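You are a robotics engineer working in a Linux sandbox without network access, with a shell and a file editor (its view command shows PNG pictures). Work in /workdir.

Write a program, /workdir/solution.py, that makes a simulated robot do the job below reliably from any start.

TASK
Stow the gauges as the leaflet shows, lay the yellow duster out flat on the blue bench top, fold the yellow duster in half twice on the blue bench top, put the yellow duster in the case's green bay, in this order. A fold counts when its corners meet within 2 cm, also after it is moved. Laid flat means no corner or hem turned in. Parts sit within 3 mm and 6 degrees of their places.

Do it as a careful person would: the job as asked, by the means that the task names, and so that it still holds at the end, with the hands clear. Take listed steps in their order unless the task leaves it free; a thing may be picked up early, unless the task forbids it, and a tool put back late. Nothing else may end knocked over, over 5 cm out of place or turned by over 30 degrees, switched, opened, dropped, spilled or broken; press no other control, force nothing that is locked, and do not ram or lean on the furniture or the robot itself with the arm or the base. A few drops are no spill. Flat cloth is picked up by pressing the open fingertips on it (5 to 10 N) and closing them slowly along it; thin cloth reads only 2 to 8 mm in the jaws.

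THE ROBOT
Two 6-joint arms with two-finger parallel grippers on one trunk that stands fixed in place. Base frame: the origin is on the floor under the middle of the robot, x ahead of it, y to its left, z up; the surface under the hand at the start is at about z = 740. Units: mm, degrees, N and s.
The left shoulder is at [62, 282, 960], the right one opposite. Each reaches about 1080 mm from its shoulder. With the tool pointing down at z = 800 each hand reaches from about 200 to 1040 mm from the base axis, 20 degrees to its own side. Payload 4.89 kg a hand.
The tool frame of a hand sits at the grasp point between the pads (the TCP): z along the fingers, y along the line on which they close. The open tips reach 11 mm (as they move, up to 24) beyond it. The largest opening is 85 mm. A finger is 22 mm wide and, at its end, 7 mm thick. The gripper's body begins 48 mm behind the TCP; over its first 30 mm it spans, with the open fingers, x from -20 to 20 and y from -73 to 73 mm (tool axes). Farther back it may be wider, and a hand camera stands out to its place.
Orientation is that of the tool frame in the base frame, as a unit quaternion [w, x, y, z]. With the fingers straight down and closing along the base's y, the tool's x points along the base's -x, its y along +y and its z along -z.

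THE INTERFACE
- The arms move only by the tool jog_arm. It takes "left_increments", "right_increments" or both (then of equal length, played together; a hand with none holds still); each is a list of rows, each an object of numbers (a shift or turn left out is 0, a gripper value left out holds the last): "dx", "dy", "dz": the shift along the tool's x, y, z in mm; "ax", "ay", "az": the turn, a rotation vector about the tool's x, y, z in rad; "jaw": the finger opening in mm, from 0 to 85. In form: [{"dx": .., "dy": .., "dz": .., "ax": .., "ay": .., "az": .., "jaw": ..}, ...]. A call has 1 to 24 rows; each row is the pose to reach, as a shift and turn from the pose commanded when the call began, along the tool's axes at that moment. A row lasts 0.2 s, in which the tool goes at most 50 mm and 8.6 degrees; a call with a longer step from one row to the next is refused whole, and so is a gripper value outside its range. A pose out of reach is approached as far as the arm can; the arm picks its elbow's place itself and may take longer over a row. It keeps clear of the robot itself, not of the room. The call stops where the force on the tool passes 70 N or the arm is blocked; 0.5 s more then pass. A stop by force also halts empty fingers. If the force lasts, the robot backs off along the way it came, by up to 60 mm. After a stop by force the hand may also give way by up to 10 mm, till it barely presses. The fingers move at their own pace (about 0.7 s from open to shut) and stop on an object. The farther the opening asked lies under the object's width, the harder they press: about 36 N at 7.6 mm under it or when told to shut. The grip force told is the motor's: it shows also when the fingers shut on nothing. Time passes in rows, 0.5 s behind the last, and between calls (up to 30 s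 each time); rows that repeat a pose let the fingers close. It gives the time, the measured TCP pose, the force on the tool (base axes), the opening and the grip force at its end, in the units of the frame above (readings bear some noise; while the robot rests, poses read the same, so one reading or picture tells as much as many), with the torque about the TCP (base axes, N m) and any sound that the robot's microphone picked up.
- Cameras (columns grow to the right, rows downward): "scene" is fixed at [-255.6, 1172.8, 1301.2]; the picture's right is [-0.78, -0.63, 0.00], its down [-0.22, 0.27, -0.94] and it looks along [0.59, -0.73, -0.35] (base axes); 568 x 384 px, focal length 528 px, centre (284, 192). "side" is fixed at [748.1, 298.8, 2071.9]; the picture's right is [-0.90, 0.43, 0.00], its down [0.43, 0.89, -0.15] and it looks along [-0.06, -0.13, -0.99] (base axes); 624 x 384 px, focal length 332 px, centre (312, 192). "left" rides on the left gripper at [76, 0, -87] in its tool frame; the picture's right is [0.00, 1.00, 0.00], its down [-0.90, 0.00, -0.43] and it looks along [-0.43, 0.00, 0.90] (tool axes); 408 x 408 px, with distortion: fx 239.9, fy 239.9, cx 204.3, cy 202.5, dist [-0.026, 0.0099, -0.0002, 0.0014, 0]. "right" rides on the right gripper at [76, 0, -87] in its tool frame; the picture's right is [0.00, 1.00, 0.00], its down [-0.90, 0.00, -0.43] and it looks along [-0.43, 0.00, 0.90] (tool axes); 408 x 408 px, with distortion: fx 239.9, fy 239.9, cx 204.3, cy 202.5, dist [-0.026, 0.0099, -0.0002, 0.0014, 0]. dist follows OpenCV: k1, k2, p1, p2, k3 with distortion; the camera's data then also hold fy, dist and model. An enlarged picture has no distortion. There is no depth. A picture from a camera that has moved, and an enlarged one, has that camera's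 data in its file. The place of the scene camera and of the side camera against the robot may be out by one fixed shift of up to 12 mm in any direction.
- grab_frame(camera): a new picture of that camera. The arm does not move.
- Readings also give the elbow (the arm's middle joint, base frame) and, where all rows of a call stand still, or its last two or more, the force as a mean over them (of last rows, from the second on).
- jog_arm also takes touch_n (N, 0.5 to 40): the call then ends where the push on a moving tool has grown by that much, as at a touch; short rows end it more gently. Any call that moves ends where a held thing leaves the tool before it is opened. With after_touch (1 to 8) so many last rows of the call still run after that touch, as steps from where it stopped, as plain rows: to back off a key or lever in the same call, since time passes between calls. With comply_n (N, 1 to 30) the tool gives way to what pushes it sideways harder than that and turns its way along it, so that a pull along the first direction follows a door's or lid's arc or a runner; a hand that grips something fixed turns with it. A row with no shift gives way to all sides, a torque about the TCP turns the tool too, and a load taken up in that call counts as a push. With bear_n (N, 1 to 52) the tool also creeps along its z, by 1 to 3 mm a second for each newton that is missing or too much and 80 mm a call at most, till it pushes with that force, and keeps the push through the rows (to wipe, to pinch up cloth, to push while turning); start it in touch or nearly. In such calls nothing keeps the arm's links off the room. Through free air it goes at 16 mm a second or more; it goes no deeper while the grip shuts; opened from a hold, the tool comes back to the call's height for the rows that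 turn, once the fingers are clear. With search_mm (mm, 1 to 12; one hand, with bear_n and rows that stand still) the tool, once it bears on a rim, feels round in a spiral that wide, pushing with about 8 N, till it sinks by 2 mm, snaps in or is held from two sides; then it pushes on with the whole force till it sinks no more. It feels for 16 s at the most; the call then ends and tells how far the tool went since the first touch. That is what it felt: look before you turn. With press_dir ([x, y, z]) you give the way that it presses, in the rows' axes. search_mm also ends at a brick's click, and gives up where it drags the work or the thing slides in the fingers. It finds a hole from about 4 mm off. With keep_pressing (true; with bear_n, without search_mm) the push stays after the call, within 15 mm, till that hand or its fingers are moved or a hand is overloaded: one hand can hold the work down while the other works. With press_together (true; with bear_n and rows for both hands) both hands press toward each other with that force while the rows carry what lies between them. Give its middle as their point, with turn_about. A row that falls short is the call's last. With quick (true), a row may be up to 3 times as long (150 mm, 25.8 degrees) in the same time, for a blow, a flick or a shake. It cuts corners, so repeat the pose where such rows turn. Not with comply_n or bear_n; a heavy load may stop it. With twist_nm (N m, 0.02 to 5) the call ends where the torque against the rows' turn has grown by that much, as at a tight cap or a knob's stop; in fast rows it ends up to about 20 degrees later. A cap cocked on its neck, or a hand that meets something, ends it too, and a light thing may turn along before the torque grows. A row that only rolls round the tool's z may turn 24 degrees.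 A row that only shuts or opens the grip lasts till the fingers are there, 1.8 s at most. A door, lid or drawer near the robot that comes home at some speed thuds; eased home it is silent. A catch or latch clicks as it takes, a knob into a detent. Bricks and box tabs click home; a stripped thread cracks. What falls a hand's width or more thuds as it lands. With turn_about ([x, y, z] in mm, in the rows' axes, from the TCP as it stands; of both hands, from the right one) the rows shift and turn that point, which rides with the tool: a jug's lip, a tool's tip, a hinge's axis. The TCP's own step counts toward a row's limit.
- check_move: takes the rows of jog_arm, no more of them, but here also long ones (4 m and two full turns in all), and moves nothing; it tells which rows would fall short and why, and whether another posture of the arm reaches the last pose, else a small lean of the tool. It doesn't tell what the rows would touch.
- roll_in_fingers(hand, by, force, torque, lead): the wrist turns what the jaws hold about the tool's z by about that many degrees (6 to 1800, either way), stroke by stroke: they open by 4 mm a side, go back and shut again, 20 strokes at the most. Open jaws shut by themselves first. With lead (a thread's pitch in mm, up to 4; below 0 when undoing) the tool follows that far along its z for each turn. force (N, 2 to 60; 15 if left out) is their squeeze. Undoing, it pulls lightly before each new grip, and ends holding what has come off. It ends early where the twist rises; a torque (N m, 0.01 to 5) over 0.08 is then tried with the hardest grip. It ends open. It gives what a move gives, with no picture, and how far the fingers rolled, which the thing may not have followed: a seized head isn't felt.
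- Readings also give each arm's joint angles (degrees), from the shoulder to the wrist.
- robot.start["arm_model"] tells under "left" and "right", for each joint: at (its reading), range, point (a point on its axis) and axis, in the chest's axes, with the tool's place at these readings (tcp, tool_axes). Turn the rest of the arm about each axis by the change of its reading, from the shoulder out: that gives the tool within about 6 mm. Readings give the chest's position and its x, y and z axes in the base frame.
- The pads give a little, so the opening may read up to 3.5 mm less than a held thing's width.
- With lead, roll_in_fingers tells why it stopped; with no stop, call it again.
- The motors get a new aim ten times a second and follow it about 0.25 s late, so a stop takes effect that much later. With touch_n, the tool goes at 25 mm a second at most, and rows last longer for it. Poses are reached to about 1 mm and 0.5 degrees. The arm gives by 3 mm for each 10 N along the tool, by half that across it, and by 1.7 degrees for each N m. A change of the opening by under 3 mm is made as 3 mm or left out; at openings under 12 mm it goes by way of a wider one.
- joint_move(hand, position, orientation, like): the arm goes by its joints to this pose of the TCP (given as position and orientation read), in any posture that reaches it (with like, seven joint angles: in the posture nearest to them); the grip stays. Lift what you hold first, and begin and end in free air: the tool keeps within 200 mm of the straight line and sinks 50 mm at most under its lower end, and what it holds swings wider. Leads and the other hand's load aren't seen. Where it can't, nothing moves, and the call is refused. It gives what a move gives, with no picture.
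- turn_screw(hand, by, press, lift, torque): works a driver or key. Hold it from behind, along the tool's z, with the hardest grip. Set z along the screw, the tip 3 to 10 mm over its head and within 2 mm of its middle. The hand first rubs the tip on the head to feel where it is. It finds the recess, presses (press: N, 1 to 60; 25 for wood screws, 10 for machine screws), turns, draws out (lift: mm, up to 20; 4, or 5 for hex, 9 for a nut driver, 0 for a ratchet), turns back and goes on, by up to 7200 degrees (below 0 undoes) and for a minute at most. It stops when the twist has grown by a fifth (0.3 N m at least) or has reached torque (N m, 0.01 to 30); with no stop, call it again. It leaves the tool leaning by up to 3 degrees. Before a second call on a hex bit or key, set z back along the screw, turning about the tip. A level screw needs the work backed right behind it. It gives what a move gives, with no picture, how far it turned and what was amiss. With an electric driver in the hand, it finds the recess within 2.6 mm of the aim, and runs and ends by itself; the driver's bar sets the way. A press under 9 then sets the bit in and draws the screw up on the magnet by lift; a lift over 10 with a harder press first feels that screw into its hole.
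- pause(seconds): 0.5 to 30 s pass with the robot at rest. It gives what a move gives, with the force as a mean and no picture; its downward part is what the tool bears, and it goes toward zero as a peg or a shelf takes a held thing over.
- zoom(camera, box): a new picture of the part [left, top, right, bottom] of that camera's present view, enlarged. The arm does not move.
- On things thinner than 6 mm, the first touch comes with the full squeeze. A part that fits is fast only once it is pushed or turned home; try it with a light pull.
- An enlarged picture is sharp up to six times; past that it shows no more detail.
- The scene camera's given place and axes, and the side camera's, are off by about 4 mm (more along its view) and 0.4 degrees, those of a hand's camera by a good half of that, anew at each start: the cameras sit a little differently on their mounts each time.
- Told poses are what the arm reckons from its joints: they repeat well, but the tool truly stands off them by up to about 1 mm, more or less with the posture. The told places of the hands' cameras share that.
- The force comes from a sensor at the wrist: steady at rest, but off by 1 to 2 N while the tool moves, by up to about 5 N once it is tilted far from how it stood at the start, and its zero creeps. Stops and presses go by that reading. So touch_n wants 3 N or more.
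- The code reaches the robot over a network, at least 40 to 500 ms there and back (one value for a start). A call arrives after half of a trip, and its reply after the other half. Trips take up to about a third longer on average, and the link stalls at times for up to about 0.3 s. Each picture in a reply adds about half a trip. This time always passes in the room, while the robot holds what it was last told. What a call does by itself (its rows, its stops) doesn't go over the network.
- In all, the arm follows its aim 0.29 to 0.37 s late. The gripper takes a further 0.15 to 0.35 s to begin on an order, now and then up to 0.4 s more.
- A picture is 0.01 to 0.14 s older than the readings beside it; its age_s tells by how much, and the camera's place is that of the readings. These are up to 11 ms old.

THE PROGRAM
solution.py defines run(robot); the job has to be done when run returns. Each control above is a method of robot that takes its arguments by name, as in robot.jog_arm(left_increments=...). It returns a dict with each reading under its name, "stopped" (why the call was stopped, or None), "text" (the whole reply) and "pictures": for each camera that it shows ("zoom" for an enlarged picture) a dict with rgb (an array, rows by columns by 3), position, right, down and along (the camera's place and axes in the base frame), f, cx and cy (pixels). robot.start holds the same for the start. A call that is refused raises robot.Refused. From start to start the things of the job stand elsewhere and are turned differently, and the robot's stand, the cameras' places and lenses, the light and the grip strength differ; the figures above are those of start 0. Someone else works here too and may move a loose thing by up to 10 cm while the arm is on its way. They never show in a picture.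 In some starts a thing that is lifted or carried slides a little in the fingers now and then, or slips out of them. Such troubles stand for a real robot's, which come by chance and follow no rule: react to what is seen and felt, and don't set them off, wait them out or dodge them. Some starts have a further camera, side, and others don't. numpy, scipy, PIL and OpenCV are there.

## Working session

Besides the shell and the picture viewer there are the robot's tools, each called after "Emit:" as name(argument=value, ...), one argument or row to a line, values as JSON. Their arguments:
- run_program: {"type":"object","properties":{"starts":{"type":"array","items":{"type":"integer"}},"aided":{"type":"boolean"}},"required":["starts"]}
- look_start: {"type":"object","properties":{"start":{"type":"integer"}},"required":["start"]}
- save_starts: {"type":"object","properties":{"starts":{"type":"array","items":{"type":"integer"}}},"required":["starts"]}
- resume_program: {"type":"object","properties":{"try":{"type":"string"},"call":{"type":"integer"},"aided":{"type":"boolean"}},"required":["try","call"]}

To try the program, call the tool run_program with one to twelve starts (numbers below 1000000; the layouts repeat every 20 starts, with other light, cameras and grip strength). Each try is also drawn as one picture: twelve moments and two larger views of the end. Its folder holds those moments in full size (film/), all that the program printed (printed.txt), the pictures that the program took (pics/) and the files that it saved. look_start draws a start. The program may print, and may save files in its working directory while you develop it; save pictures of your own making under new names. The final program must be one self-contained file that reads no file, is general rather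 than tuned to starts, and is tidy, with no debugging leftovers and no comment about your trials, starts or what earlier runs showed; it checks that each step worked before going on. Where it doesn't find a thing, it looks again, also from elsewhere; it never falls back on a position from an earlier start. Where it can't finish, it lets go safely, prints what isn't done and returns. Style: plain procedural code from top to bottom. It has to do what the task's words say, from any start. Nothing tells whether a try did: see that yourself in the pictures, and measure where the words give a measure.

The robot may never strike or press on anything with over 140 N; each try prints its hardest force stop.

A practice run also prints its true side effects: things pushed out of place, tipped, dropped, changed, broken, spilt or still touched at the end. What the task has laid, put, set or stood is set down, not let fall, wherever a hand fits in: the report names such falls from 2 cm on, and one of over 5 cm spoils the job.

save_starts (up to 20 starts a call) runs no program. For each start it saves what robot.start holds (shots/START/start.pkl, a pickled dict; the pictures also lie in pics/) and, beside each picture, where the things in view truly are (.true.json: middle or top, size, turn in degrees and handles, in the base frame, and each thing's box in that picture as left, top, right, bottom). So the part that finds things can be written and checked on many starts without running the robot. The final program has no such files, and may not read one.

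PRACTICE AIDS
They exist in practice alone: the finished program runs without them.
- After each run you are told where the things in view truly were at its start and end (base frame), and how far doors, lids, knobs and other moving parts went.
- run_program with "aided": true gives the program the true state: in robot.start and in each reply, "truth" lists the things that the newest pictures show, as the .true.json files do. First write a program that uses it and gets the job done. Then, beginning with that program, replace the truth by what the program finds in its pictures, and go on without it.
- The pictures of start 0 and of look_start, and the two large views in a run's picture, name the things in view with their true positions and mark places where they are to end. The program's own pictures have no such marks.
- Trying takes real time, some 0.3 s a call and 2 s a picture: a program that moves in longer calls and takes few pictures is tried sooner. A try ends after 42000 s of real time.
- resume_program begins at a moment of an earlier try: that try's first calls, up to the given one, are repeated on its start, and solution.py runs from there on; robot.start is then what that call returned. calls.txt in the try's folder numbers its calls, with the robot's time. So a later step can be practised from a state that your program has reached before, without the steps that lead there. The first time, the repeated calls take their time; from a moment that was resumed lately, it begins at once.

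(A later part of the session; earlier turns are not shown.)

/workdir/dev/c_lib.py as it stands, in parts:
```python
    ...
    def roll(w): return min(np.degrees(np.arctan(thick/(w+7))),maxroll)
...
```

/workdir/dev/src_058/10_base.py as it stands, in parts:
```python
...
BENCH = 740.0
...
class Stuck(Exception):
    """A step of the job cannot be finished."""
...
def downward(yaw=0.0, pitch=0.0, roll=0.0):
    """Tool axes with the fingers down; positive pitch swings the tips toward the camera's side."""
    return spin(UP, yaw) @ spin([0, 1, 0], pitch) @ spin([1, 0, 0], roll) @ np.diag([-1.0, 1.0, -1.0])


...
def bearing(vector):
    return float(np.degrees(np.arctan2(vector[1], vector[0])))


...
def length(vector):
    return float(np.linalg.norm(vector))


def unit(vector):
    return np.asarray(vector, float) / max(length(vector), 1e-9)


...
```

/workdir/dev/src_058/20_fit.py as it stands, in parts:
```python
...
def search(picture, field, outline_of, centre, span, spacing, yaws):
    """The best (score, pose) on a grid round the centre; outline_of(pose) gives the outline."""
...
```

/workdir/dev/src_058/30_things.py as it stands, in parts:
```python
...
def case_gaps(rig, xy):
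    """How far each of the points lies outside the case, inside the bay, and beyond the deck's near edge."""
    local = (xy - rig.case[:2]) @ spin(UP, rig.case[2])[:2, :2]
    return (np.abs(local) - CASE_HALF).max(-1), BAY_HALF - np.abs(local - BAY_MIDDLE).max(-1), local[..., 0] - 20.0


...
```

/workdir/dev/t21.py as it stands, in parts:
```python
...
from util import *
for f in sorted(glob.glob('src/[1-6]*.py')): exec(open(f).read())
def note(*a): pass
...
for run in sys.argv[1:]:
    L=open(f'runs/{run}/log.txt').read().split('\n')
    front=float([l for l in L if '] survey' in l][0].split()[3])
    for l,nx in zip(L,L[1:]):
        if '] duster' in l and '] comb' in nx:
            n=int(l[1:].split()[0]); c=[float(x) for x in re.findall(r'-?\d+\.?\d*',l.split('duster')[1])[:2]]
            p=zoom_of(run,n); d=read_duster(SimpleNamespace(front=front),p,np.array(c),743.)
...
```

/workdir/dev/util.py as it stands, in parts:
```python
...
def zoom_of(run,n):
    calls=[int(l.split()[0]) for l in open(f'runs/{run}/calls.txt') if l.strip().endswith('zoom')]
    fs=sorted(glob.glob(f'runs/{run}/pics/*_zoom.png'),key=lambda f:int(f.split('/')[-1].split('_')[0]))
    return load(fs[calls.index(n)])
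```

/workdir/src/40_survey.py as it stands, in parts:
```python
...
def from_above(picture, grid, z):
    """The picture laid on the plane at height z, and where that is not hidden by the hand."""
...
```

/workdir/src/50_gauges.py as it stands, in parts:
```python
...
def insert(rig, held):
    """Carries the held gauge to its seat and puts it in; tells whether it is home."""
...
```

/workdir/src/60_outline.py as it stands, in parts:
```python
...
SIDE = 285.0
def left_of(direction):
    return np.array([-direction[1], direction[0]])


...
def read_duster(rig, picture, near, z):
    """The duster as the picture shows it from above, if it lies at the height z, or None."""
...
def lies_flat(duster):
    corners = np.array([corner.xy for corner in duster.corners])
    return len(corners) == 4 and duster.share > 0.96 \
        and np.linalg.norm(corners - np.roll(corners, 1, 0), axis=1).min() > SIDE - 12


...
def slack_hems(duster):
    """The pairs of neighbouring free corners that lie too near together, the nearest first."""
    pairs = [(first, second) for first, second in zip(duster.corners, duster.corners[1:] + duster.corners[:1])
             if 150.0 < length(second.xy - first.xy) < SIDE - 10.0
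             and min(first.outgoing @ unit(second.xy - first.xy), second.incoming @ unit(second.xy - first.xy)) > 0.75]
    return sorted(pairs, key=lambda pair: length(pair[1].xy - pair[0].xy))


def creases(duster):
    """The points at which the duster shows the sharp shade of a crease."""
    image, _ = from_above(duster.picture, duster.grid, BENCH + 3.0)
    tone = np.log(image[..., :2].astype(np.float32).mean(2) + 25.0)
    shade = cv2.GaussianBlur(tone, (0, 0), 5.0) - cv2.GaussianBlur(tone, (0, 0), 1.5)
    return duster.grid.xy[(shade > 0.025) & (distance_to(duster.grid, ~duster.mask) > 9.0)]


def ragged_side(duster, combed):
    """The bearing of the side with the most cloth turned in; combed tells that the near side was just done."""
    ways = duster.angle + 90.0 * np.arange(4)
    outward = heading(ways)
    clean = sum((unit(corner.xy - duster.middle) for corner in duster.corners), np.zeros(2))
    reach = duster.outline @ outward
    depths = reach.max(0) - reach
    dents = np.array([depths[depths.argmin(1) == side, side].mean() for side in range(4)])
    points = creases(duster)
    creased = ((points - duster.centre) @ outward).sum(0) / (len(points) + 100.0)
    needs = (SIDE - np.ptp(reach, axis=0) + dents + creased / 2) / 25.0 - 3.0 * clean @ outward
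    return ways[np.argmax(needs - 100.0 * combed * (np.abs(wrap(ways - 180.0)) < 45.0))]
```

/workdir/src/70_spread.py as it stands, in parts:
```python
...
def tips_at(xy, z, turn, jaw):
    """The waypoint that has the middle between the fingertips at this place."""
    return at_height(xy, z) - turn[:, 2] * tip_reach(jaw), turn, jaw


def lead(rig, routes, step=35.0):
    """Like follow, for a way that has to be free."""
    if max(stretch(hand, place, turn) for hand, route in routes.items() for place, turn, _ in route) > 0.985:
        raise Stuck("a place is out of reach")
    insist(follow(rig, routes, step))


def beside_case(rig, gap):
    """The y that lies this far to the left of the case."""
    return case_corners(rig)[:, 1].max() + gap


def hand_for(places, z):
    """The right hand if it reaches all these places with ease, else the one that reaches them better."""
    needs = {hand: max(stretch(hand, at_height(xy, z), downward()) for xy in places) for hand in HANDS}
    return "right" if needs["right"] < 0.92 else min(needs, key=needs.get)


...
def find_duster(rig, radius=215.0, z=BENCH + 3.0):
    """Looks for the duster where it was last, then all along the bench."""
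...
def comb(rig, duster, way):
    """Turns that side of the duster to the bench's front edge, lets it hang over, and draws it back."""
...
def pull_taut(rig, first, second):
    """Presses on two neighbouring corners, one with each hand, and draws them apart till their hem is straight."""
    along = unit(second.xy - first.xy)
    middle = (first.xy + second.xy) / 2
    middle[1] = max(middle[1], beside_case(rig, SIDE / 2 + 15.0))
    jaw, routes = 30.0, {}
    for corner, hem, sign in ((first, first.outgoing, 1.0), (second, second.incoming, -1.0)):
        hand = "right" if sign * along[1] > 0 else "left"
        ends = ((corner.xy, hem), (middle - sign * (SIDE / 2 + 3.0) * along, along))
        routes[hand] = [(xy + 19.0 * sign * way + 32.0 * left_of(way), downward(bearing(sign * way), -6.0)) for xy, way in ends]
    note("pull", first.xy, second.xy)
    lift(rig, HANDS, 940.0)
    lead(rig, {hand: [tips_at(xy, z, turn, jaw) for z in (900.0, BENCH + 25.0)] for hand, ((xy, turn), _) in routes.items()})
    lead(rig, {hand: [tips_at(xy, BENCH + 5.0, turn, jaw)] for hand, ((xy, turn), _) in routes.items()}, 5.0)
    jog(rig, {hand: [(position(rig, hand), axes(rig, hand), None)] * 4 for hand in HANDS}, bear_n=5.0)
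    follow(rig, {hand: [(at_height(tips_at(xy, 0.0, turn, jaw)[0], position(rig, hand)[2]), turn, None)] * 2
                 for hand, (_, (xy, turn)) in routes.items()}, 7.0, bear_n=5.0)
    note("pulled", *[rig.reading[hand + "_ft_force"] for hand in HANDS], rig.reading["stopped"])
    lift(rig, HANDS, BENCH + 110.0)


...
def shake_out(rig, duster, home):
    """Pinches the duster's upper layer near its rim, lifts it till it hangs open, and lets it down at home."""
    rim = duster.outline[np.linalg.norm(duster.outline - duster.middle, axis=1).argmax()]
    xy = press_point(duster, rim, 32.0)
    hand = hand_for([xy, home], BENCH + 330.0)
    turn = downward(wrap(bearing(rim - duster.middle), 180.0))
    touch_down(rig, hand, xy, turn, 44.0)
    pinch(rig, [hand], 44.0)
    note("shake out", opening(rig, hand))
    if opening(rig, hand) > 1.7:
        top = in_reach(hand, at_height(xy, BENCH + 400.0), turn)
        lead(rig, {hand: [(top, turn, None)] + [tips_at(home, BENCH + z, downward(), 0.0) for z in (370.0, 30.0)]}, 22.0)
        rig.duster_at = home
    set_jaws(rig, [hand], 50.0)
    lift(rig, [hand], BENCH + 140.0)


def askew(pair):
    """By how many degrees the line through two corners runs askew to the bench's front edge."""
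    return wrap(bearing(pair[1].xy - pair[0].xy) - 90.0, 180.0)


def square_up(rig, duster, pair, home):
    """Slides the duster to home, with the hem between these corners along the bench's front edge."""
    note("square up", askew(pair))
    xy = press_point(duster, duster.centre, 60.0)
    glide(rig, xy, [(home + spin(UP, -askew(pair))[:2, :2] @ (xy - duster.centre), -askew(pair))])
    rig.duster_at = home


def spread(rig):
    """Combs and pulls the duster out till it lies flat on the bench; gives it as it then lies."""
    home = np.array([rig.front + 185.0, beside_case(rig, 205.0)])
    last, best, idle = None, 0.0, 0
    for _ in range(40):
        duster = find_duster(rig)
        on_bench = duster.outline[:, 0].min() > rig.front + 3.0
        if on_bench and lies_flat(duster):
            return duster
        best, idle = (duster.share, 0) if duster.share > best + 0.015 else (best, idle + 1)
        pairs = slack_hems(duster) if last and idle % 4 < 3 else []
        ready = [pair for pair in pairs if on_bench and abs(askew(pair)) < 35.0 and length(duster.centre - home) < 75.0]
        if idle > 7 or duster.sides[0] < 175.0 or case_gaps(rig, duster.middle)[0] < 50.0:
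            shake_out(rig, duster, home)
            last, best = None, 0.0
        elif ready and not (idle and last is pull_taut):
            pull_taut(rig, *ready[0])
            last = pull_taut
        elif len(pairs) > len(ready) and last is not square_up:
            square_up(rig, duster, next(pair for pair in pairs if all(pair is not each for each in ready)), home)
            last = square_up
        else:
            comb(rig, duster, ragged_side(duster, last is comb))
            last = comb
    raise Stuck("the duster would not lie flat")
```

View /workdir/v/a.png

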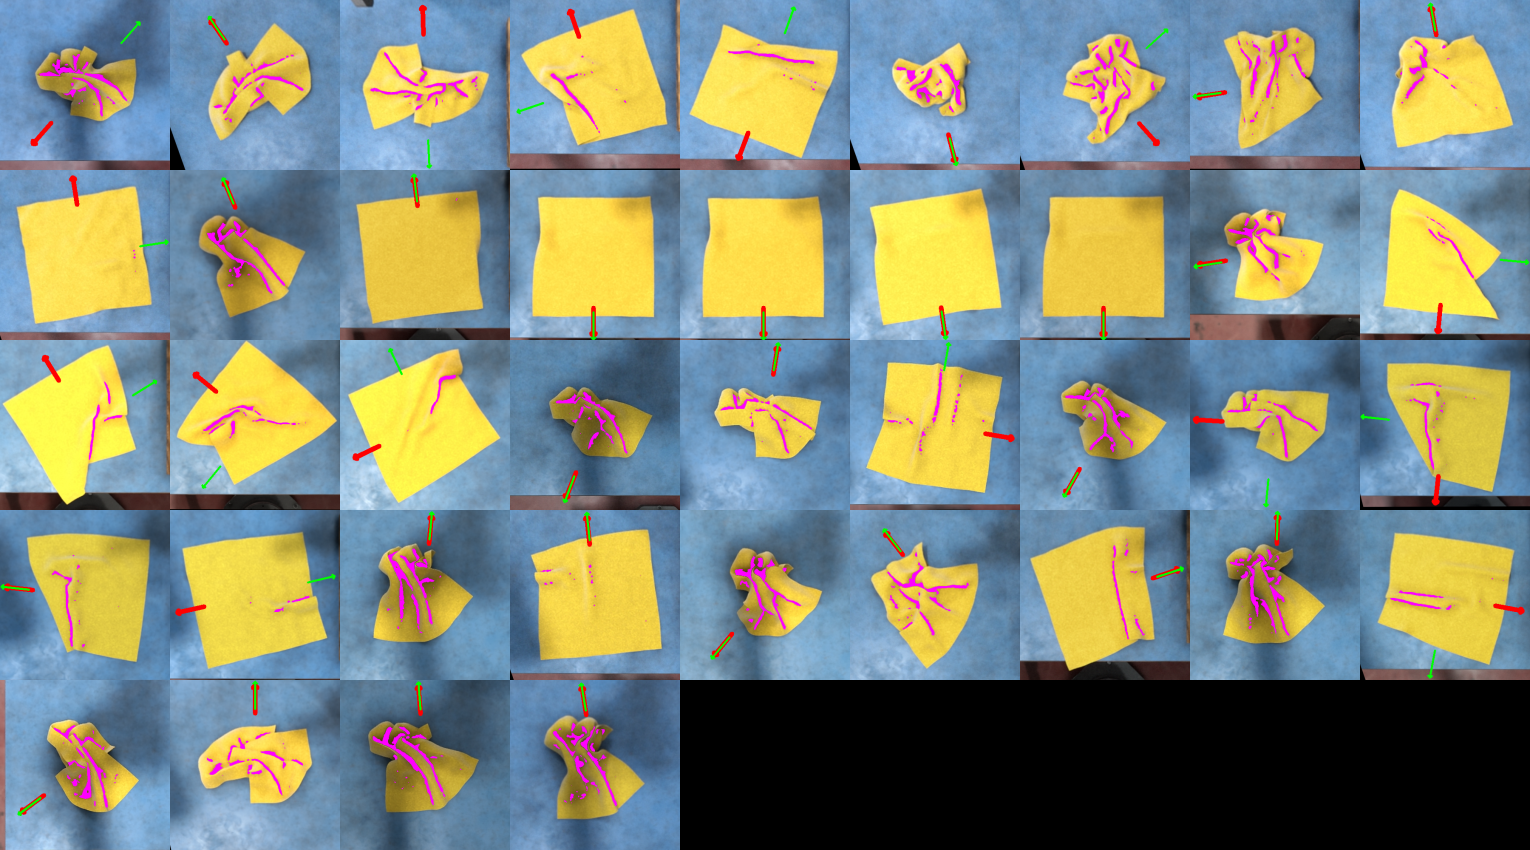

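```bash
cd /workdir && python3 - <<'EOF'
def sub(f,a,b,n=1):
    s=open(f).read(); assert s.count(a)>=1,(f,a); open(f,'w').write(s.replace(a,b) if n==0 else s.replace(a,b,n))
sub('src/60_outline.py','''    needs = (SIDE - np.ptp(reach, axis=0) + dents + creased / 2) / 25.0 - 3.0 * clean @ outward
''','''    missing = np.maximum(SIDE - 8.0 - np.ptp(reach, axis=0), 0.0)
    needs = (missing + dents + creased / 2) / 25.0 - 3.0 * (len(duster.corners) < 4) * clean @ outward
''')
sub('src/70_spread.py','downward(bearing(sign * way), -6.0)','downward(bearing(sign * way), -12.0)')
s=open('src/70_spread.py').read()
s=s[:s.index('def spread(rig):')]+'''def spread(rig):
    """Combs and pulls the duster out till it lies flat on the bench; gives it as it then lies."""
    home = np.array([rig.front + 185.0, beside_case(rig, 205.0)])
    last, combed, best, idle = None, False, 0.0, 0
    for _ in range(50):
        duster = find_duster(rig)
        on_bench = duster.outline[:, 0].min() > rig.front + 3.0
        if on_bench and lies_flat(duster):
            return duster
        best, idle = (duster.share, 0) if duster.share > best + 0.015 else (best, idle + 1)
        pairs = slack_hems(duster) if last and idle % 3 < 2 else []
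        ready = [pair for pair in pairs if on_bench and abs(askew(pair)) < 35.0 and length(duster.centre - home) < 75.0]
        turned = [pair for pair in pairs if all(pair is not each for each in ready)]
        bunched = last is None and duster.sides[0] < 175.0 or case_gaps(rig, duster.middle)[0] < 50.0
        if bunched or idle > (15 if best > 0.75 else 7):
            shake_out(rig, duster, home)
            last, combed, best = shake_out, False, 0.0
        elif ready and not (idle and last is pull_taut):
            pull_taut(rig, *ready[0])
            last = pull_taut
        elif turned and last is not square_up:
            square_up(rig, duster, turned[0], home)
            last, combed = square_up, False
        else:
            comb(rig, duster, ragged_side(duster, combed))
            last, combed = comb, True
    raise Stuck("the duster would not lie flat")


'''
s=s.replace('pairs = slack_hems(duster) if last and idle % 3 < 2 else []','pairs = slack_hems(duster) if last is square_up or last and idle % 3 < 2 else []')
s=s.replace('''        lead(rig, {hand: [(top, turn, None)] + [tips_at(home, BENCH + z, downward(), 0.0) for z in (370.0, 30.0)]}, 22.0)
''','''        lead(rig, {hand: [(top, turn, None)] + [tips_at(home + [x, 0.0], BENCH + z, downward(), 0.0)
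                                                for x, z in ((-90, 370), (-40, 200), (90, 30))]}, 22.0)
''').replace('hand = hand_for([xy, home], BENCH + 330.0)','hand = hand_for([xy, home + [90.0, 0.0]], BENCH + 330.0)')
open('src/70_spread.py','w').write(s)
EOF
python3 dev/t21.py 062_start149 062_start162 062_start143
```

```text
(no output)
```

View /workdir/v/a.png

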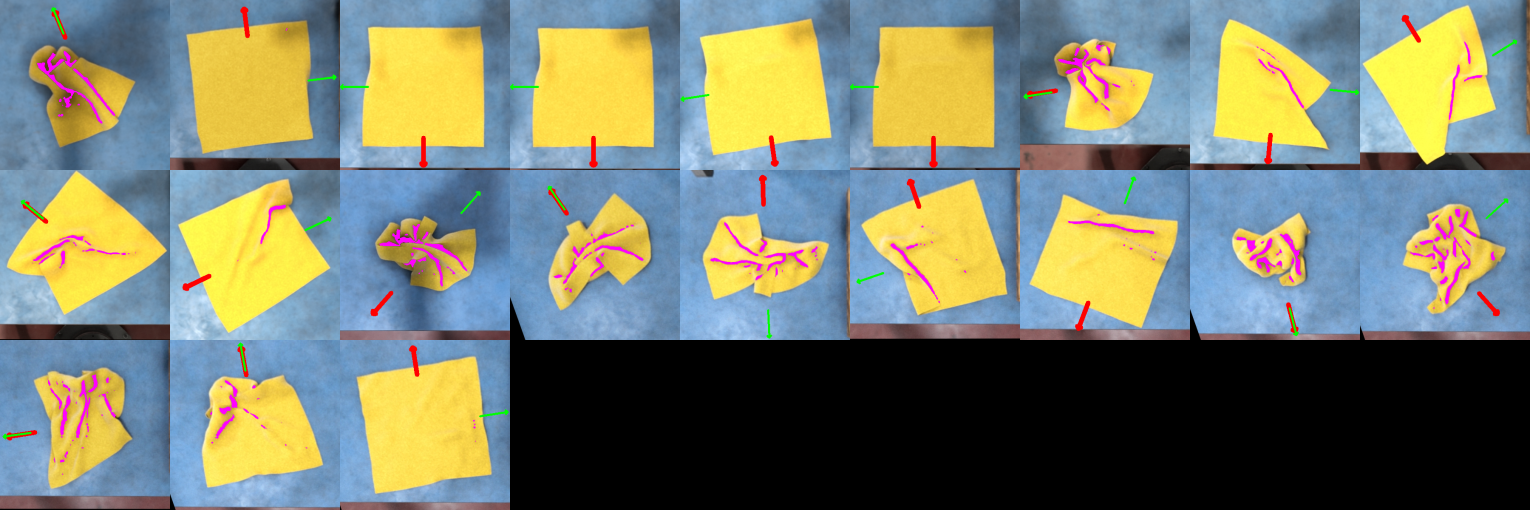

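```bash
cd /workdir && cat > dev/t22.py <<'EOF'
import sys,glob,re; sys.path.insert(0,'dev')
from util import *
for f in sorted(glob.glob('src/[1-6]*.py')): exec(open(f).read())
def note(*a): pass
rows=[]
for run in sorted(sum([glob.glob(f'runs/{k}_start*') for k in sys.argv[1:]],[])):
    run=run[5:]
    L=open(f'runs/{run}/log.txt').read().split('\n')
    front=float([l for l in L if '] survey' in l][0].split()[3])
    for l in L:
        m=re.search(r'share ([\d.]+) whole 4 (FLAT)? ?([\d.]+)?',l)
        if m and float(m.group(1))>0.935:
            n=int(l[1:].split()[0]); c=[float(x) for x in re.findall(r'-?\d+\.?\d*',l.split('duster')[1])[:2]]
            try: p=zoom_of(run,n)
            except Exception as e: continue
            d=read_duster(SimpleNamespace(front=front),p,np.array(c),743.)
            if d is None or len(d.corners)!=4: continue
            C=np.array([k.xy for k in d.corners]); E=np.roll(C,-1,0)-C
            dent=np.min([(d.outline-a)@left_of(unit(e)) for a,e in zip(C,E)],axis=0).max()
            im=from_above(p,d.grid,743.)[0][150:-150,150:-150][::-1,::-1,::-1]
            rows.append((dent,f'{run[-3:]}:{n} sh{d.share:.3f} s{np.linalg.norm(E,axis=1).min():.0f} d{dent:.1f} c{len(creases(d))} {m.group(2) and "F" or ""} {m.group(3) or ""}',im))
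rows.sort(key=lambda r:-r[0])
print(' | '.join(r[1] for r in rows if ' F' in r[1]))
ims=[]
for r in [r for r in rows if ' F' in r[1]][:6]+[r for r in rows if ' F' not in r[1]][:12]:
    im=cv2.resize(r[2],(250,250),interpolation=cv2.INTER_AREA); cv2.putText(im,r[1],(2,12),0,.36,(255,255,255),1); ims.append(im)
ims+=[ims[0]*0]*(-len(ims)%6); cv2.imwrite('v/a.png',np.vstack([np.hstack(ims[i:i+6]) for i in range(0,len(ims),6)]))
EOF
python3 dev/t22.py 058 061 062
```

```text
126:205 sh0.989 s278 d8.1 c3 F 0.99 | 123:279 sh0.966 s276 d8.0 c15 F 0.99 | 119:262 sh0.963 s275 d7.5 c101 F 0.98 | 115:242 sh0.983 s276 d6.7 c6 F 1.0 | 162:339 sh0.973 s276 d5.5 c35 F  | 152:237 sh0.945 s275 d5.3 c67 F  | 104:286 sh0.991 s279 d5.1 c13 F 1.0 | 145:315 sh0.976 s280 d5.0 c0 F  | 156:302 sh0.984 s279 d4.8 c33 F  | 123:616 sh0.980 s279 d4.3 c15 F 1.0 | 117:259 sh0.975 s278 d4.2 c53 F 0.99 | 120:257 sh1.001 s282 d4.2 c0 F 1.0 | 130:653 sh0.991 s281 d4.2 c1 F 1.0 | 107:265 sh0.960 s278 d3.9 c36 F 0.99 | 158:207 sh0.991 s281 d3.8 c27 F  | 141:306 sh1.005 s282 d3.6 c57 F  | 151:285 sh1.024 s285 d3.5 c8 F  | 114:333 sh1.008 s283 d3.4 c17 F 1.0 | 143:587 sh0.984 s280 d3.4 c0 F  | 130:356 sh0.995 s282 d3.4 c7 F 1.0 | 149:360 sh0.990 s281 d3.2 c10 F  | 129:228 sh0.973 s279 d3.1 c121 F 1.0 | 122:246 sh1.004 s282 d3.1 c4 F 0.99 | 130:221 sh0.979 s277 d3.1 c29 F 0.99 | 146:237 sh0.985 s280 d3.0 c50 F  | 126:815 sh1.009 s281 d2.4 c2 F 1.0 | 148:254 sh0.980 s277 d2.2 c0 F  | 153:250 sh0.987 s280 d2.1 c0 F  | 129:707 sh0.968 s277 d2.1 c10 F 0.99 | 126:503 sh0.993 s278 d1.9 c11 F 0.99
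```

View /workdir/v/a.png

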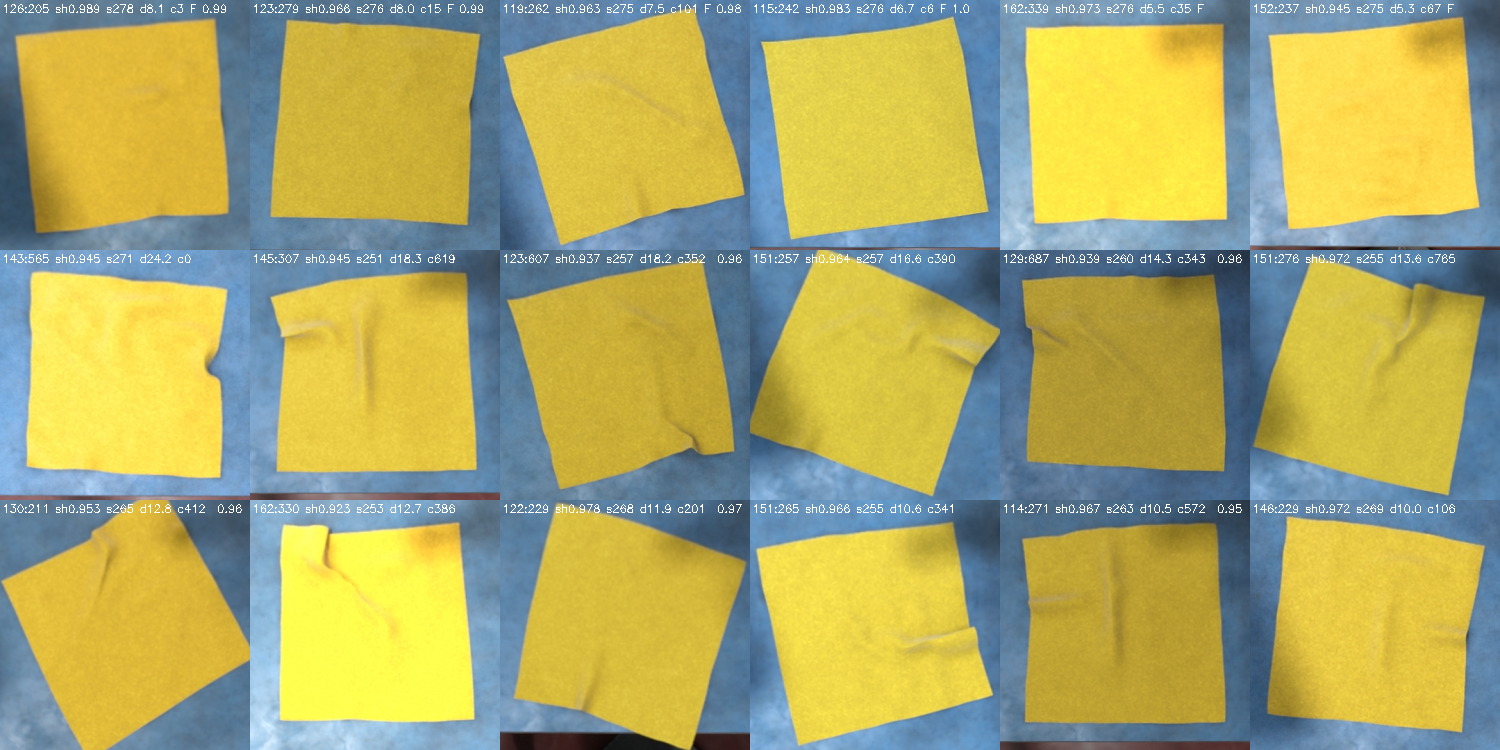

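```bash
cd /workdir && ls && ls src dev && wc -l src/* && cat dev/t22.py && cat dev/final.py && cat dev/build.sh
```

```text
dev
pics
runs
shots
solution.py
src
start0
v
dev:
brief.py
build.sh
c1.py
c_lib.py
cb.sh
collect.py
dbg.py
dl.py
final.py
h_cycle.py
h_drop.py
heaps.py
last.sh
lib0.py
mkres.py
mont.py
r_g.py
res.py
sheet.py
src_051
src_054
src_058
t1.py
t10.py
t2.py
t20.py
t21.py
t22.py
t3.py
t4.py
t5.py
t6.py
t7.py
t8.py
t9.py
util.py

src:
10_base.py
20_fit.py
30_things.py
40_survey.py
45_room.py
50_gauges.py
55_fallen.py
58_stow.py
60_outline.py
70_spread.py
80_fold.py
90_main.py
  225 src/10_base.py
  110 src/20_fit.py
  117 src/30_things.py
  261 src/40_survey.py
   65 src/45_room.py
  295 src/50_gauges.py
  156 src/55_fallen.py
   64 src/58_stow.py
  117 src/60_outline.py
  208 src/70_spread.py
  194 src/80_fold.py
   29 src/90_main.py
 1841 total
import sys,glob,re; sys.path.insert(0,'dev')
from util import *
for f in sorted(glob.glob('src/[1-6]*.py')): exec(open(f).read())
def note(*a): pass
rows=[]
for run in sorted(sum([glob.glob(f'runs/{k}_start*') for k in sys.argv[1:]],[])):
    run=run[5:]
    L=open(f'runs/{run}/log.txt').read().split('\n')
    front=float([l for l in L if '] survey' in l][0].split()[3])
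    for l in L:
        m=re.search(r'share ([\d.]+) whole 4 (FLAT)? ?([\d.]+)?',l)
        if m and float(m.group(1))>0.935:
            n=int(l[1:].split()[0]); c=[float(x) for x in re.findall(r'-?\d+\.?\d*',l.split('duster')[1])[:2]]
            try: p=zoom_of(run,n)
            except Exception as e: continue
            d=read_duster(SimpleNamespace(front=front),p,np.array(c),743.)
            if d is None or len(d.corners)!=4: continue
            C=np.array([k.xy for k in d.corners]); E=np.roll(C,-1,0)-C
            dent=np.min([(d.outline-a)@left_of(unit(e)) for a,e in zip(C,E)],axis=0).max()
            im=from_above(p,d.grid,743.)[0][150:-150,150:-150][::-1,::-1,::-1]
            rows.append((dent,f'{run[-3:]}:{n} sh{d.share:.3f} s{np.linalg.norm(E,axis=1).min():.0f} d{dent:.1f} c{len(creases(d))} {m.group(2) and "F" or ""} {m.group(3) or ""}',im))
rows.sort(key=lambda r:-r[0])
print(' | '.join(r[1] for r in rows if ' F' in r[1]))
ims=[]
for r in [r for r in rows if ' F' in r[1]][:6]+[r for r in rows if ' F' not in r[1]][:12]:
    im=cv2.resize(r[2],(250,250),interpolation=cv2.INTER_AREA); cv2.putText(im,r[1],(2,12),0,.36,(255,255,255),1); ims.append(im)
ims+=[ims[0]*0]*(-len(ims)%6); cv2.imwrite('v/a.png',np.vstack([np.hstack(ims[i:i+6]) for i in range(0,len(ims),6)]))
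import ast,glob,re
src=''.join(open(f).read() for f in sorted(glob.glob('/workdir/src/*.py')))
out=[l for l in src.split('\n') if not l.rstrip().endswith('# DEBUG') and not re.match(r'\s*(note|show|snap|show_duster|debug_start)\(',l)]
text='\n'.join(out).rstrip()+'\n'
tree=ast.parse(text)
defined={n.name for n in tree.body if isinstance(n,(ast.FunctionDef,ast.ClassDef))}|{t.id for n in tree.body if isinstance(n,ast.Assign) for t in n.targets if isinstance(t,ast.Name)}
used={n.id for n in ast.walk(tree) if isinstance(n,ast.Name) and isinstance(n.ctx,ast.Load)}
print('unused:',defined-used-{'run'})
import builtins
imported={a.asname or a.name for n in tree.body if isinstance(n,(ast.Import,ast.ImportFrom)) for a in n.names}
for f in [n for n in tree.body if isinstance(n,ast.FunctionDef)]:
    stored={n.id for n in ast.walk(f) if isinstance(n,ast.Name) and isinstance(n.ctx,ast.Store)}|{a.arg for n in ast.walk(f) if isinstance(n,ast.arguments) for a in n.args+([n.kwarg] if n.kwarg else [])}|{n.name for n in ast.walk(f) if isinstance(n,(ast.FunctionDef,ast.ExceptHandler)) and n is not f}
    loaded={n.id for n in ast.walk(f) if isinstance(n,ast.Name) and isinstance(n.ctx,ast.Load)}
    bad=loaded-stored-defined-imported-set(dir(builtins))
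    if bad: print('UNDEFINED',f.name,bad)
    if stored-loaded-{'_'}: print('unused local',f.name,stored-loaded-{'_'})
    if stored&defined: print('shadows',f.name,stored&defined)
print('long lines',sum(len(l)>125 for l in out),'max',max(map(len,out)),'lines',len(out))
open('/workdir/solution.py','w').write(text)
#!/bin/bash
cd /workdir; cat src/*.py "$@" > solution.py; python3 -c "import ast;ast.parse(open('solution.py').read())" && wc -l solution.py
```

```bash
cd /workdir && cat src/10_base.py src/20_fit.py
```

```text
"""Stows the gauges in their case, spreads and folds the duster, and lays it in the case's bay."""
from itertools import product
from types import SimpleNamespace

import cv2
import numpy as np
from scipy import ndimage
from scipy.optimize import least_squares
from scipy.spatial.transform import Rotation

BENCH = 740.0
HANDS = ("left", "right")
ARM_BASE = {"left": np.array([60.0, 420.0]), "right": np.array([60.0, -420.0])}
CAMERA_AT = np.array([76.0, 0.0, -87.0])
CAMERA_AXES = np.array([[0.0, 1.0, 0.0], [-0.9035, 0.0, -0.4286], [-0.4286, 0.0, 0.9035]])
WRIST_RANGE = {"left": (-160.0, 130.0), "right": (-105.0, 168.0)}
UP = np.array([0.0, 0.0, 1.0])


class Stuck(Exception):
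    """A step of the job cannot be finished."""


# ---------------------------------------------------------------- geometry

def spin(axis, degrees):
    return Rotation.from_rotvec(np.radians(degrees) * np.asarray(axis, float)).as_matrix()


def downward(yaw=0.0, pitch=0.0, roll=0.0):
    """Tool axes with the fingers down; positive pitch swings the tips toward the camera's side."""
    return spin(UP, yaw) @ spin([0, 1, 0], pitch) @ spin([1, 0, 0], roll) @ np.diag([-1.0, 1.0, -1.0])


def heading(degrees):
    return np.array([np.cos(np.radians(degrees)), np.sin(np.radians(degrees))])


def bearing(vector):
    return float(np.degrees(np.arctan2(vector[1], vector[0])))


def wrap(degrees, period=360.0):
    return (degrees + period / 2) % period - period / 2


def at_height(xy, z):
    return np.array([xy[0], xy[1], z], float)


def length(vector):
    return float(np.linalg.norm(vector))


def unit(vector):
    return np.asarray(vector, float) / max(length(vector), 1e-9)


def angle_between(turn, other_turn):
    return float(np.degrees(Rotation.from_matrix(turn.T @ other_turn).magnitude()))


def tip_reach(opening):
    """How far the fingertips stand beyond the TCP at this opening."""
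    return np.sqrt(57.0 ** 2 - (opening / 2 - 6.0) ** 2) - 32.8


# ---------------------------------------------------------------- moving

def position(rig, hand):
    return np.array(rig.reading[hand + "_position"], float)


def axes(rig, hand):
    w, x, y, z = rig.reading[hand + "_orientation"]
    return Rotation.from_quat([x, y, z, w]).as_matrix()


def opening(rig, hand):
    return rig.reading[hand + "_grip_width"]


def gripping(rig, hand):
    return rig.reading[hand + "_grasp_force"] > 5.0


def rows_for(rig, hand, poses):
    """The poses (place, axes, jaw or None) as rows for the arm."""
    origin, frame = position(rig, hand), axes(rig, hand)
    rows = []
    for place, turn, jaw in poses:
        values = np.r_[frame.T @ (place - origin), Rotation.from_matrix(frame.T @ turn).as_rotvec()]
        rows.append(dict(zip(("dx", "dy", "dz", "ax", "ay", "az"), map(float, values))))
        if jaw is not None:
            rows[-1]["jaw"] = float(np.clip(jaw, 0, 85))
    return rows


def jog(rig, poses, **options):
    """Plays up to 24 poses a hand; tells why the call stopped, if it did."""
    rows = {hand + "_increments": rows_for(rig, hand, series) for hand, series in poses.items()}
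    rig.reading = rig.robot.jog_arm(**rows, **options)
    return rig.reading["stopped"]


def reaches(rig, hand, place, turn):
    reply = rig.robot.check_move(**{hand + "_increments": rows_for(rig, hand, [(place, turn, None)])})
    note("check", reply["text"][:90])
    return "would fall short" not in reply["text"]


def follow(rig, routes, step=42.0, **options):
    """Leads the hands together through equally many waypoints (place, axes, jaw or None)."""
    poses = {hand: [] for hand in routes}
    last = {hand: (position(rig, hand), axes(rig, hand)) for hand in routes}
    for waypoints in zip(*routes.values()):
        legs = {hand: (place - last[hand][0], Rotation.from_matrix(last[hand][1].T @ turn).as_rotvec())
                for hand, (place, turn, _) in zip(routes, waypoints)}
        count = max(int(np.ceil(max(length(shift) / step, np.degrees(length(twist)) / 7.5, 1)))
                    for shift, twist in legs.values())
        for hand, (place, turn, jaw) in zip(routes, waypoints):
            shift, twist = legs[hand]
            for share in np.arange(1, count + 1) / count:
                poses[hand].append((last[hand][0] + share * shift,
                                    last[hand][1] @ Rotation.from_rotvec(share * twist).as_matrix(), jaw))
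            last[hand] = (place, turn)
    for first in range(0, len(next(iter(poses.values()))), 24):
        part = {hand: series[first:first + 24] for hand, series in poses.items()}
        if jog(rig, part, **options):
            return rig.reading["stopped"]
        if any(length(position(rig, hand) - series[-1][0]) > 14 or angle_between(axes(rig, hand), series[-1][1]) > 6
               for hand, series in part.items()):
            return "fell short"
    return None


def move(rig, hand, place, turn=None, jaw=None, step=42.0, **options):
    turn = axes(rig, hand) if turn is None else turn
    return follow(rig, {hand: [(np.asarray(place, float), turn, jaw)]}, step, **options)


def set_jaws(rig, hands, jaw):
    return jog(rig, {hand: [(position(rig, hand), axes(rig, hand), jaw)] for hand in hands})


def settle(rig, hand, place, turn):
    """Brings the hand to the pose as closely as it will go."""
    for _ in range(3):
        if length(position(rig, hand) - place) < 0.6 and angle_between(axes(rig, hand), turn) < 0.5:
            break
        jog(rig, {hand: [(place, turn, None)] * 2})


def other(hand):
    return HANDS[hand == "left"]


def stretch(hand, place, turn):
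    """How far the arm has to reach for the pose, as a share of its length."""
    wrist = place - 242.0 * turn[:, 2]
    outward = wrist[:2] - ARM_BASE[hand]
    radial = np.sqrt(max(length(outward) ** 2 - 133.0 ** 2, 0.0))
    lean = np.arctan2(-turn[:2, 2] @ unit(outward), -turn[2, 2])
    return float(np.hypot(radial - 100.0 * np.cos(lean), wrist[2] + 100.0 * np.sin(lean) - 960.0) / 817.0)


def in_reach(hand, place, turn):
    """The place, drawn back toward the robot as far as the arm needs."""
    place = np.array(place, float)
    while stretch(hand, place, turn) > 0.97 and place[0] > 300.0:
        place[0] -= 8.0
    return place


def lift(rig, hands, z):
    """Takes those of the hands that are lower up to z."""
    routes = {}
    for hand in hands:
        here, turn = position(rig, hand), axes(rig, hand)
        if here[2] < z - 8:
            routes[hand] = [(in_reach(hand, at_height(here, top), turn), turn, None) for top in (min(here[2] + 45.0, z), z)]
    if routes:
        follow(rig, routes)


# ---------------------------------------------------------------- pictures

def corrected(picture, fix):
    """The picture with its camera shifted and turned by fix, given in the camera's own axes."""
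    frame = np.array([picture["right"], picture["down"], picture["along"]], float).T
    right, down, along = (frame @ Rotation.from_rotvec(np.radians(fix[3:])).as_matrix()).T
    return dict(picture, position=np.asarray(picture["position"]) + frame @ fix[:3],
                right=right, down=down, along=along)


def project(picture, points):
    rays = np.asarray(points, float) - picture["position"]
    depth = np.maximum(rays @ picture["along"], 1.0)
    x, y = rays @ picture["right"] / depth, rays @ picture["down"] / depth
    if picture.get("dist") is not None:
        k1, k2, p1, p2, k3 = picture["dist"]
        r2 = np.minimum(x * x + y * y, 3.0)
        scale = 1 + k1 * r2 + k2 * r2 ** 2 + k3 * r2 ** 3
        x, y = (x * scale + 2 * p1 * x * y + p2 * (r2 + 2 * x * x),
                y * scale + p1 * (r2 + 2 * y * y) + 2 * p2 * x * y)
    return np.stack([picture["cx"] + picture["f"] * x, picture["cy"] + picture.get("fy", picture["f"]) * y], -1) - 0.5


def take_frame(rig, hand):
    picture = corrected(rig.robot.grab_frame(camera=hand)["pictures"][hand], rig.camera_fix[hand])
    return dict(picture, shut=opening(rig, hand) < 70)


def take_closeup(rig, hand, point, radius):
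    """An enlarged picture of what lies within radius of the point."""
    lens = rig.lenses[hand]
    size = lens["rgb"].shape[0]
    x, y, depth = CAMERA_AXES @ (axes(rig, hand).T @ (point - position(rig, hand)) - CAMERA_AT)
    half = int(np.clip(lens["f"] * radius / depth, size / 12, size / 2))
    u = int(np.clip(lens["cx"] + lens["f"] * x / depth, half, size - half))
    v = int(np.clip(lens["cy"] + lens["f"] * y / depth, half, size - half))
    reply = rig.robot.zoom(camera=hand, box=[u - half, v - half, u + half, v + half])
    return corrected(reply["pictures"]["zoom"], rig.camera_fix[hand])


# ---------------------------------------------------------------- fitting edge models
# An outline is an array of rows [x, y, z, tangent x, y, z] in the frame of its thing.

def arc(radius, z, centre=(0.0, 0.0), middle=0.0, half=180.0, spacing=2.0):
    count = max(int(np.radians(2 * half) * radius / spacing), 3)
    angles = np.radians(middle + half * (2 * (np.arange(count) + 0.5) / count - 1))
    cos, sin = np.cos(angles), np.sin(angles)
    return np.stack([centre[0] + radius * cos, centre[1] + radius * sin, z + 0 * cos, -sin, cos, 0 * cos], 1)


def line(start, end, spacing=2.0):
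    start, end = np.array(start, float), np.array(end, float)
    count = max(int(length(end - start) / spacing), 2)
    shares = (np.arange(count)[:, None] + 1) / (count + 1)
    return np.hstack([start + shares * (end - start), np.tile(unit(end - start), (count, 1))])


def flanks(radius, low, high, view):
    """The two straight sides of an upright cylinder as seen from the bearing view."""
    return np.vstack([line(at_height(radius * heading(view + side), low),
                           at_height(radius * heading(view + side), high), 3.0) for side in (-88, 88)])


def placed(outline, pose):
    """The outline in the base frame, for a pose (x, y, yaw) on the bench."""
    turn = spin(UP, pose[2])
    return np.hstack([outline[:, :3] @ turn.T + at_height(pose, BENCH), outline[:, 3:] @ turn.T])


def pixels_and_normals(picture, outline):
    pixels = project(picture, outline[:, :3])
    run = project(picture, outline[:, :3] + 0.1 * outline[:, 3:]) - pixels
    return pixels, np.stack([-run[:, 1], run[:, 0]], 1) / np.maximum(np.hypot(*run.T), 1e-9)[:, None]


def pixels_per_mm(picture, point):
    return picture["f"] / ((point - picture["position"]) @ picture["along"])


def gradients(picture, blur):
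    tone = cv2.GaussianBlur(np.log(picture["rgb"].astype(np.float32) + 25.0), (0, 0), blur)
    return cv2.Scharr(tone, cv2.CV_32F, 1, 0) / 32, cv2.Scharr(tone, cv2.CV_32F, 0, 1) / 32


def edge_field(picture, blur=1.1):
    """For each pixel, the doubled direction of the edge there; its size goes to one on a clear edge."""
    gx, gy = gradients(picture, blur)
    xx, yy, xy = (gx * gx).sum(2), (gy * gy).sum(2), (gx * gy).sum(2)
    floor = max(6.0 * float(np.median(xx + yy)), (0.035 / blur) ** 2)
    return np.stack([xx - yy, 2 * xy], 2) / (xx + yy + floor)[..., None]


def match(picture, field, outline, shifts=np.zeros((1, 3))):
    """How well the outline lies on edges, from -1 to 1, for each of the shifts."""
    _, normals = pixels_and_normals(picture, outline)
    doubled = np.stack([normals[:, 0] ** 2 - normals[:, 1] ** 2, 2 * normals[:, 0] * normals[:, 1]], 1)
    pixels = project(picture, outline[None, :, :3] + shifts[:, None])
    found = cv2.remap(field, pixels.astype(np.float32), None, cv2.INTER_LINEAR)
    return (found * doubled).sum(2).mean(1)


def search(picture, field, outline_of, centre, span, spacing, yaws):
    """The best (score, pose) on a grid round the centre; outline_of(pose) gives the outline."""
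    steps = np.arange(-span, span + 1e-6, spacing)
    shifts = np.stack(np.meshgrid(steps, steps, 0.0), -1).reshape(-1, 3)
    best = (-1.0, None)
    for yaw in yaws:
        scores = match(picture, field, outline_of(np.r_[centre[:2], yaw]), shifts)
        if scores.max() > best[0]:
            best = (float(scores.max()), np.r_[centre[:2] + shifts[scores.argmax(), :2], yaw])
    return best


def nearest_edges(picture, slopes, outline, reach):
    """For each point of the outline: the edge pixel across it within reach, the normal, and a weight."""
    pixels, normals = pixels_and_normals(picture, outline)
    offsets = np.linspace(-reach, reach, 21)
    probes = (pixels[:, None] + offsets[None, :, None] * normals[:, None]).astype(np.float32)
    gx, gy = (cv2.remap(slope, probes, None, cv2.INTER_CUBIC) for slope in slopes)
    strength = np.linalg.norm(gx * normals[:, None, :1] + gy * normals[:, None, 1:], axis=2)
    inner = strength[:, 1:-1]
    peaks = inner * (inner > strength[:, :-2]) * (inner >= strength[:, 2:])
    rows, best = np.arange(len(pixels)), (peaks * np.exp(-(offsets[1:-1] / reach) ** 2)).argmax(1)
    before, top, after = (strength[rows, best + k] for k in (0, 1, 2))
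    between = np.clip(0.5 * (before - after) / np.minimum(before - 2 * top + after, -1e-6), -0.5, 0.5)
    across = offsets[best + 1] + between * (offsets[1] - offsets[0])
    return pixels + across[:, None] * normals, normals, np.clip((peaks[rows, best] - 0.01) / 0.05, 0, 1)


def refine(pictures, views_of, values, reaches=(4.0, 2.5, 1.5), stiffness=0.02):
    """Adjusts values till the (picture, outline) pairs of views_of(values) lie on their edges.

    Gives the values and the share of the outline that then lies within a pixel of an edge."""
    values = start = np.array(values, float)
    slopes = [gradients(picture, 0.8) for picture in pictures]
    for reach in reaches:
        targets = [nearest_edges(picture, slope, outline, reach)
                   for (picture, outline), slope in zip(views_of(values), slopes)]

        def misses(trial):
            return np.concatenate([((project(picture, outline[:, :3]) - edges) * normals).sum(1)
                                   for (picture, outline), (edges, normals, _) in zip(views_of(trial), targets)])

        weights = np.concatenate([weight for _, _, weight in targets])
        values = values + least_squares(
            lambda change: np.r_[misses(values + change) * weights, stiffness * (values + change - start)],
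            np.zeros(len(values)), loss="cauchy", f_scale=reach / 4, max_nfev=15).x
    return values, float(np.mean((np.abs(misses(values)) < 1.0) * (weights > 0.1)))
```

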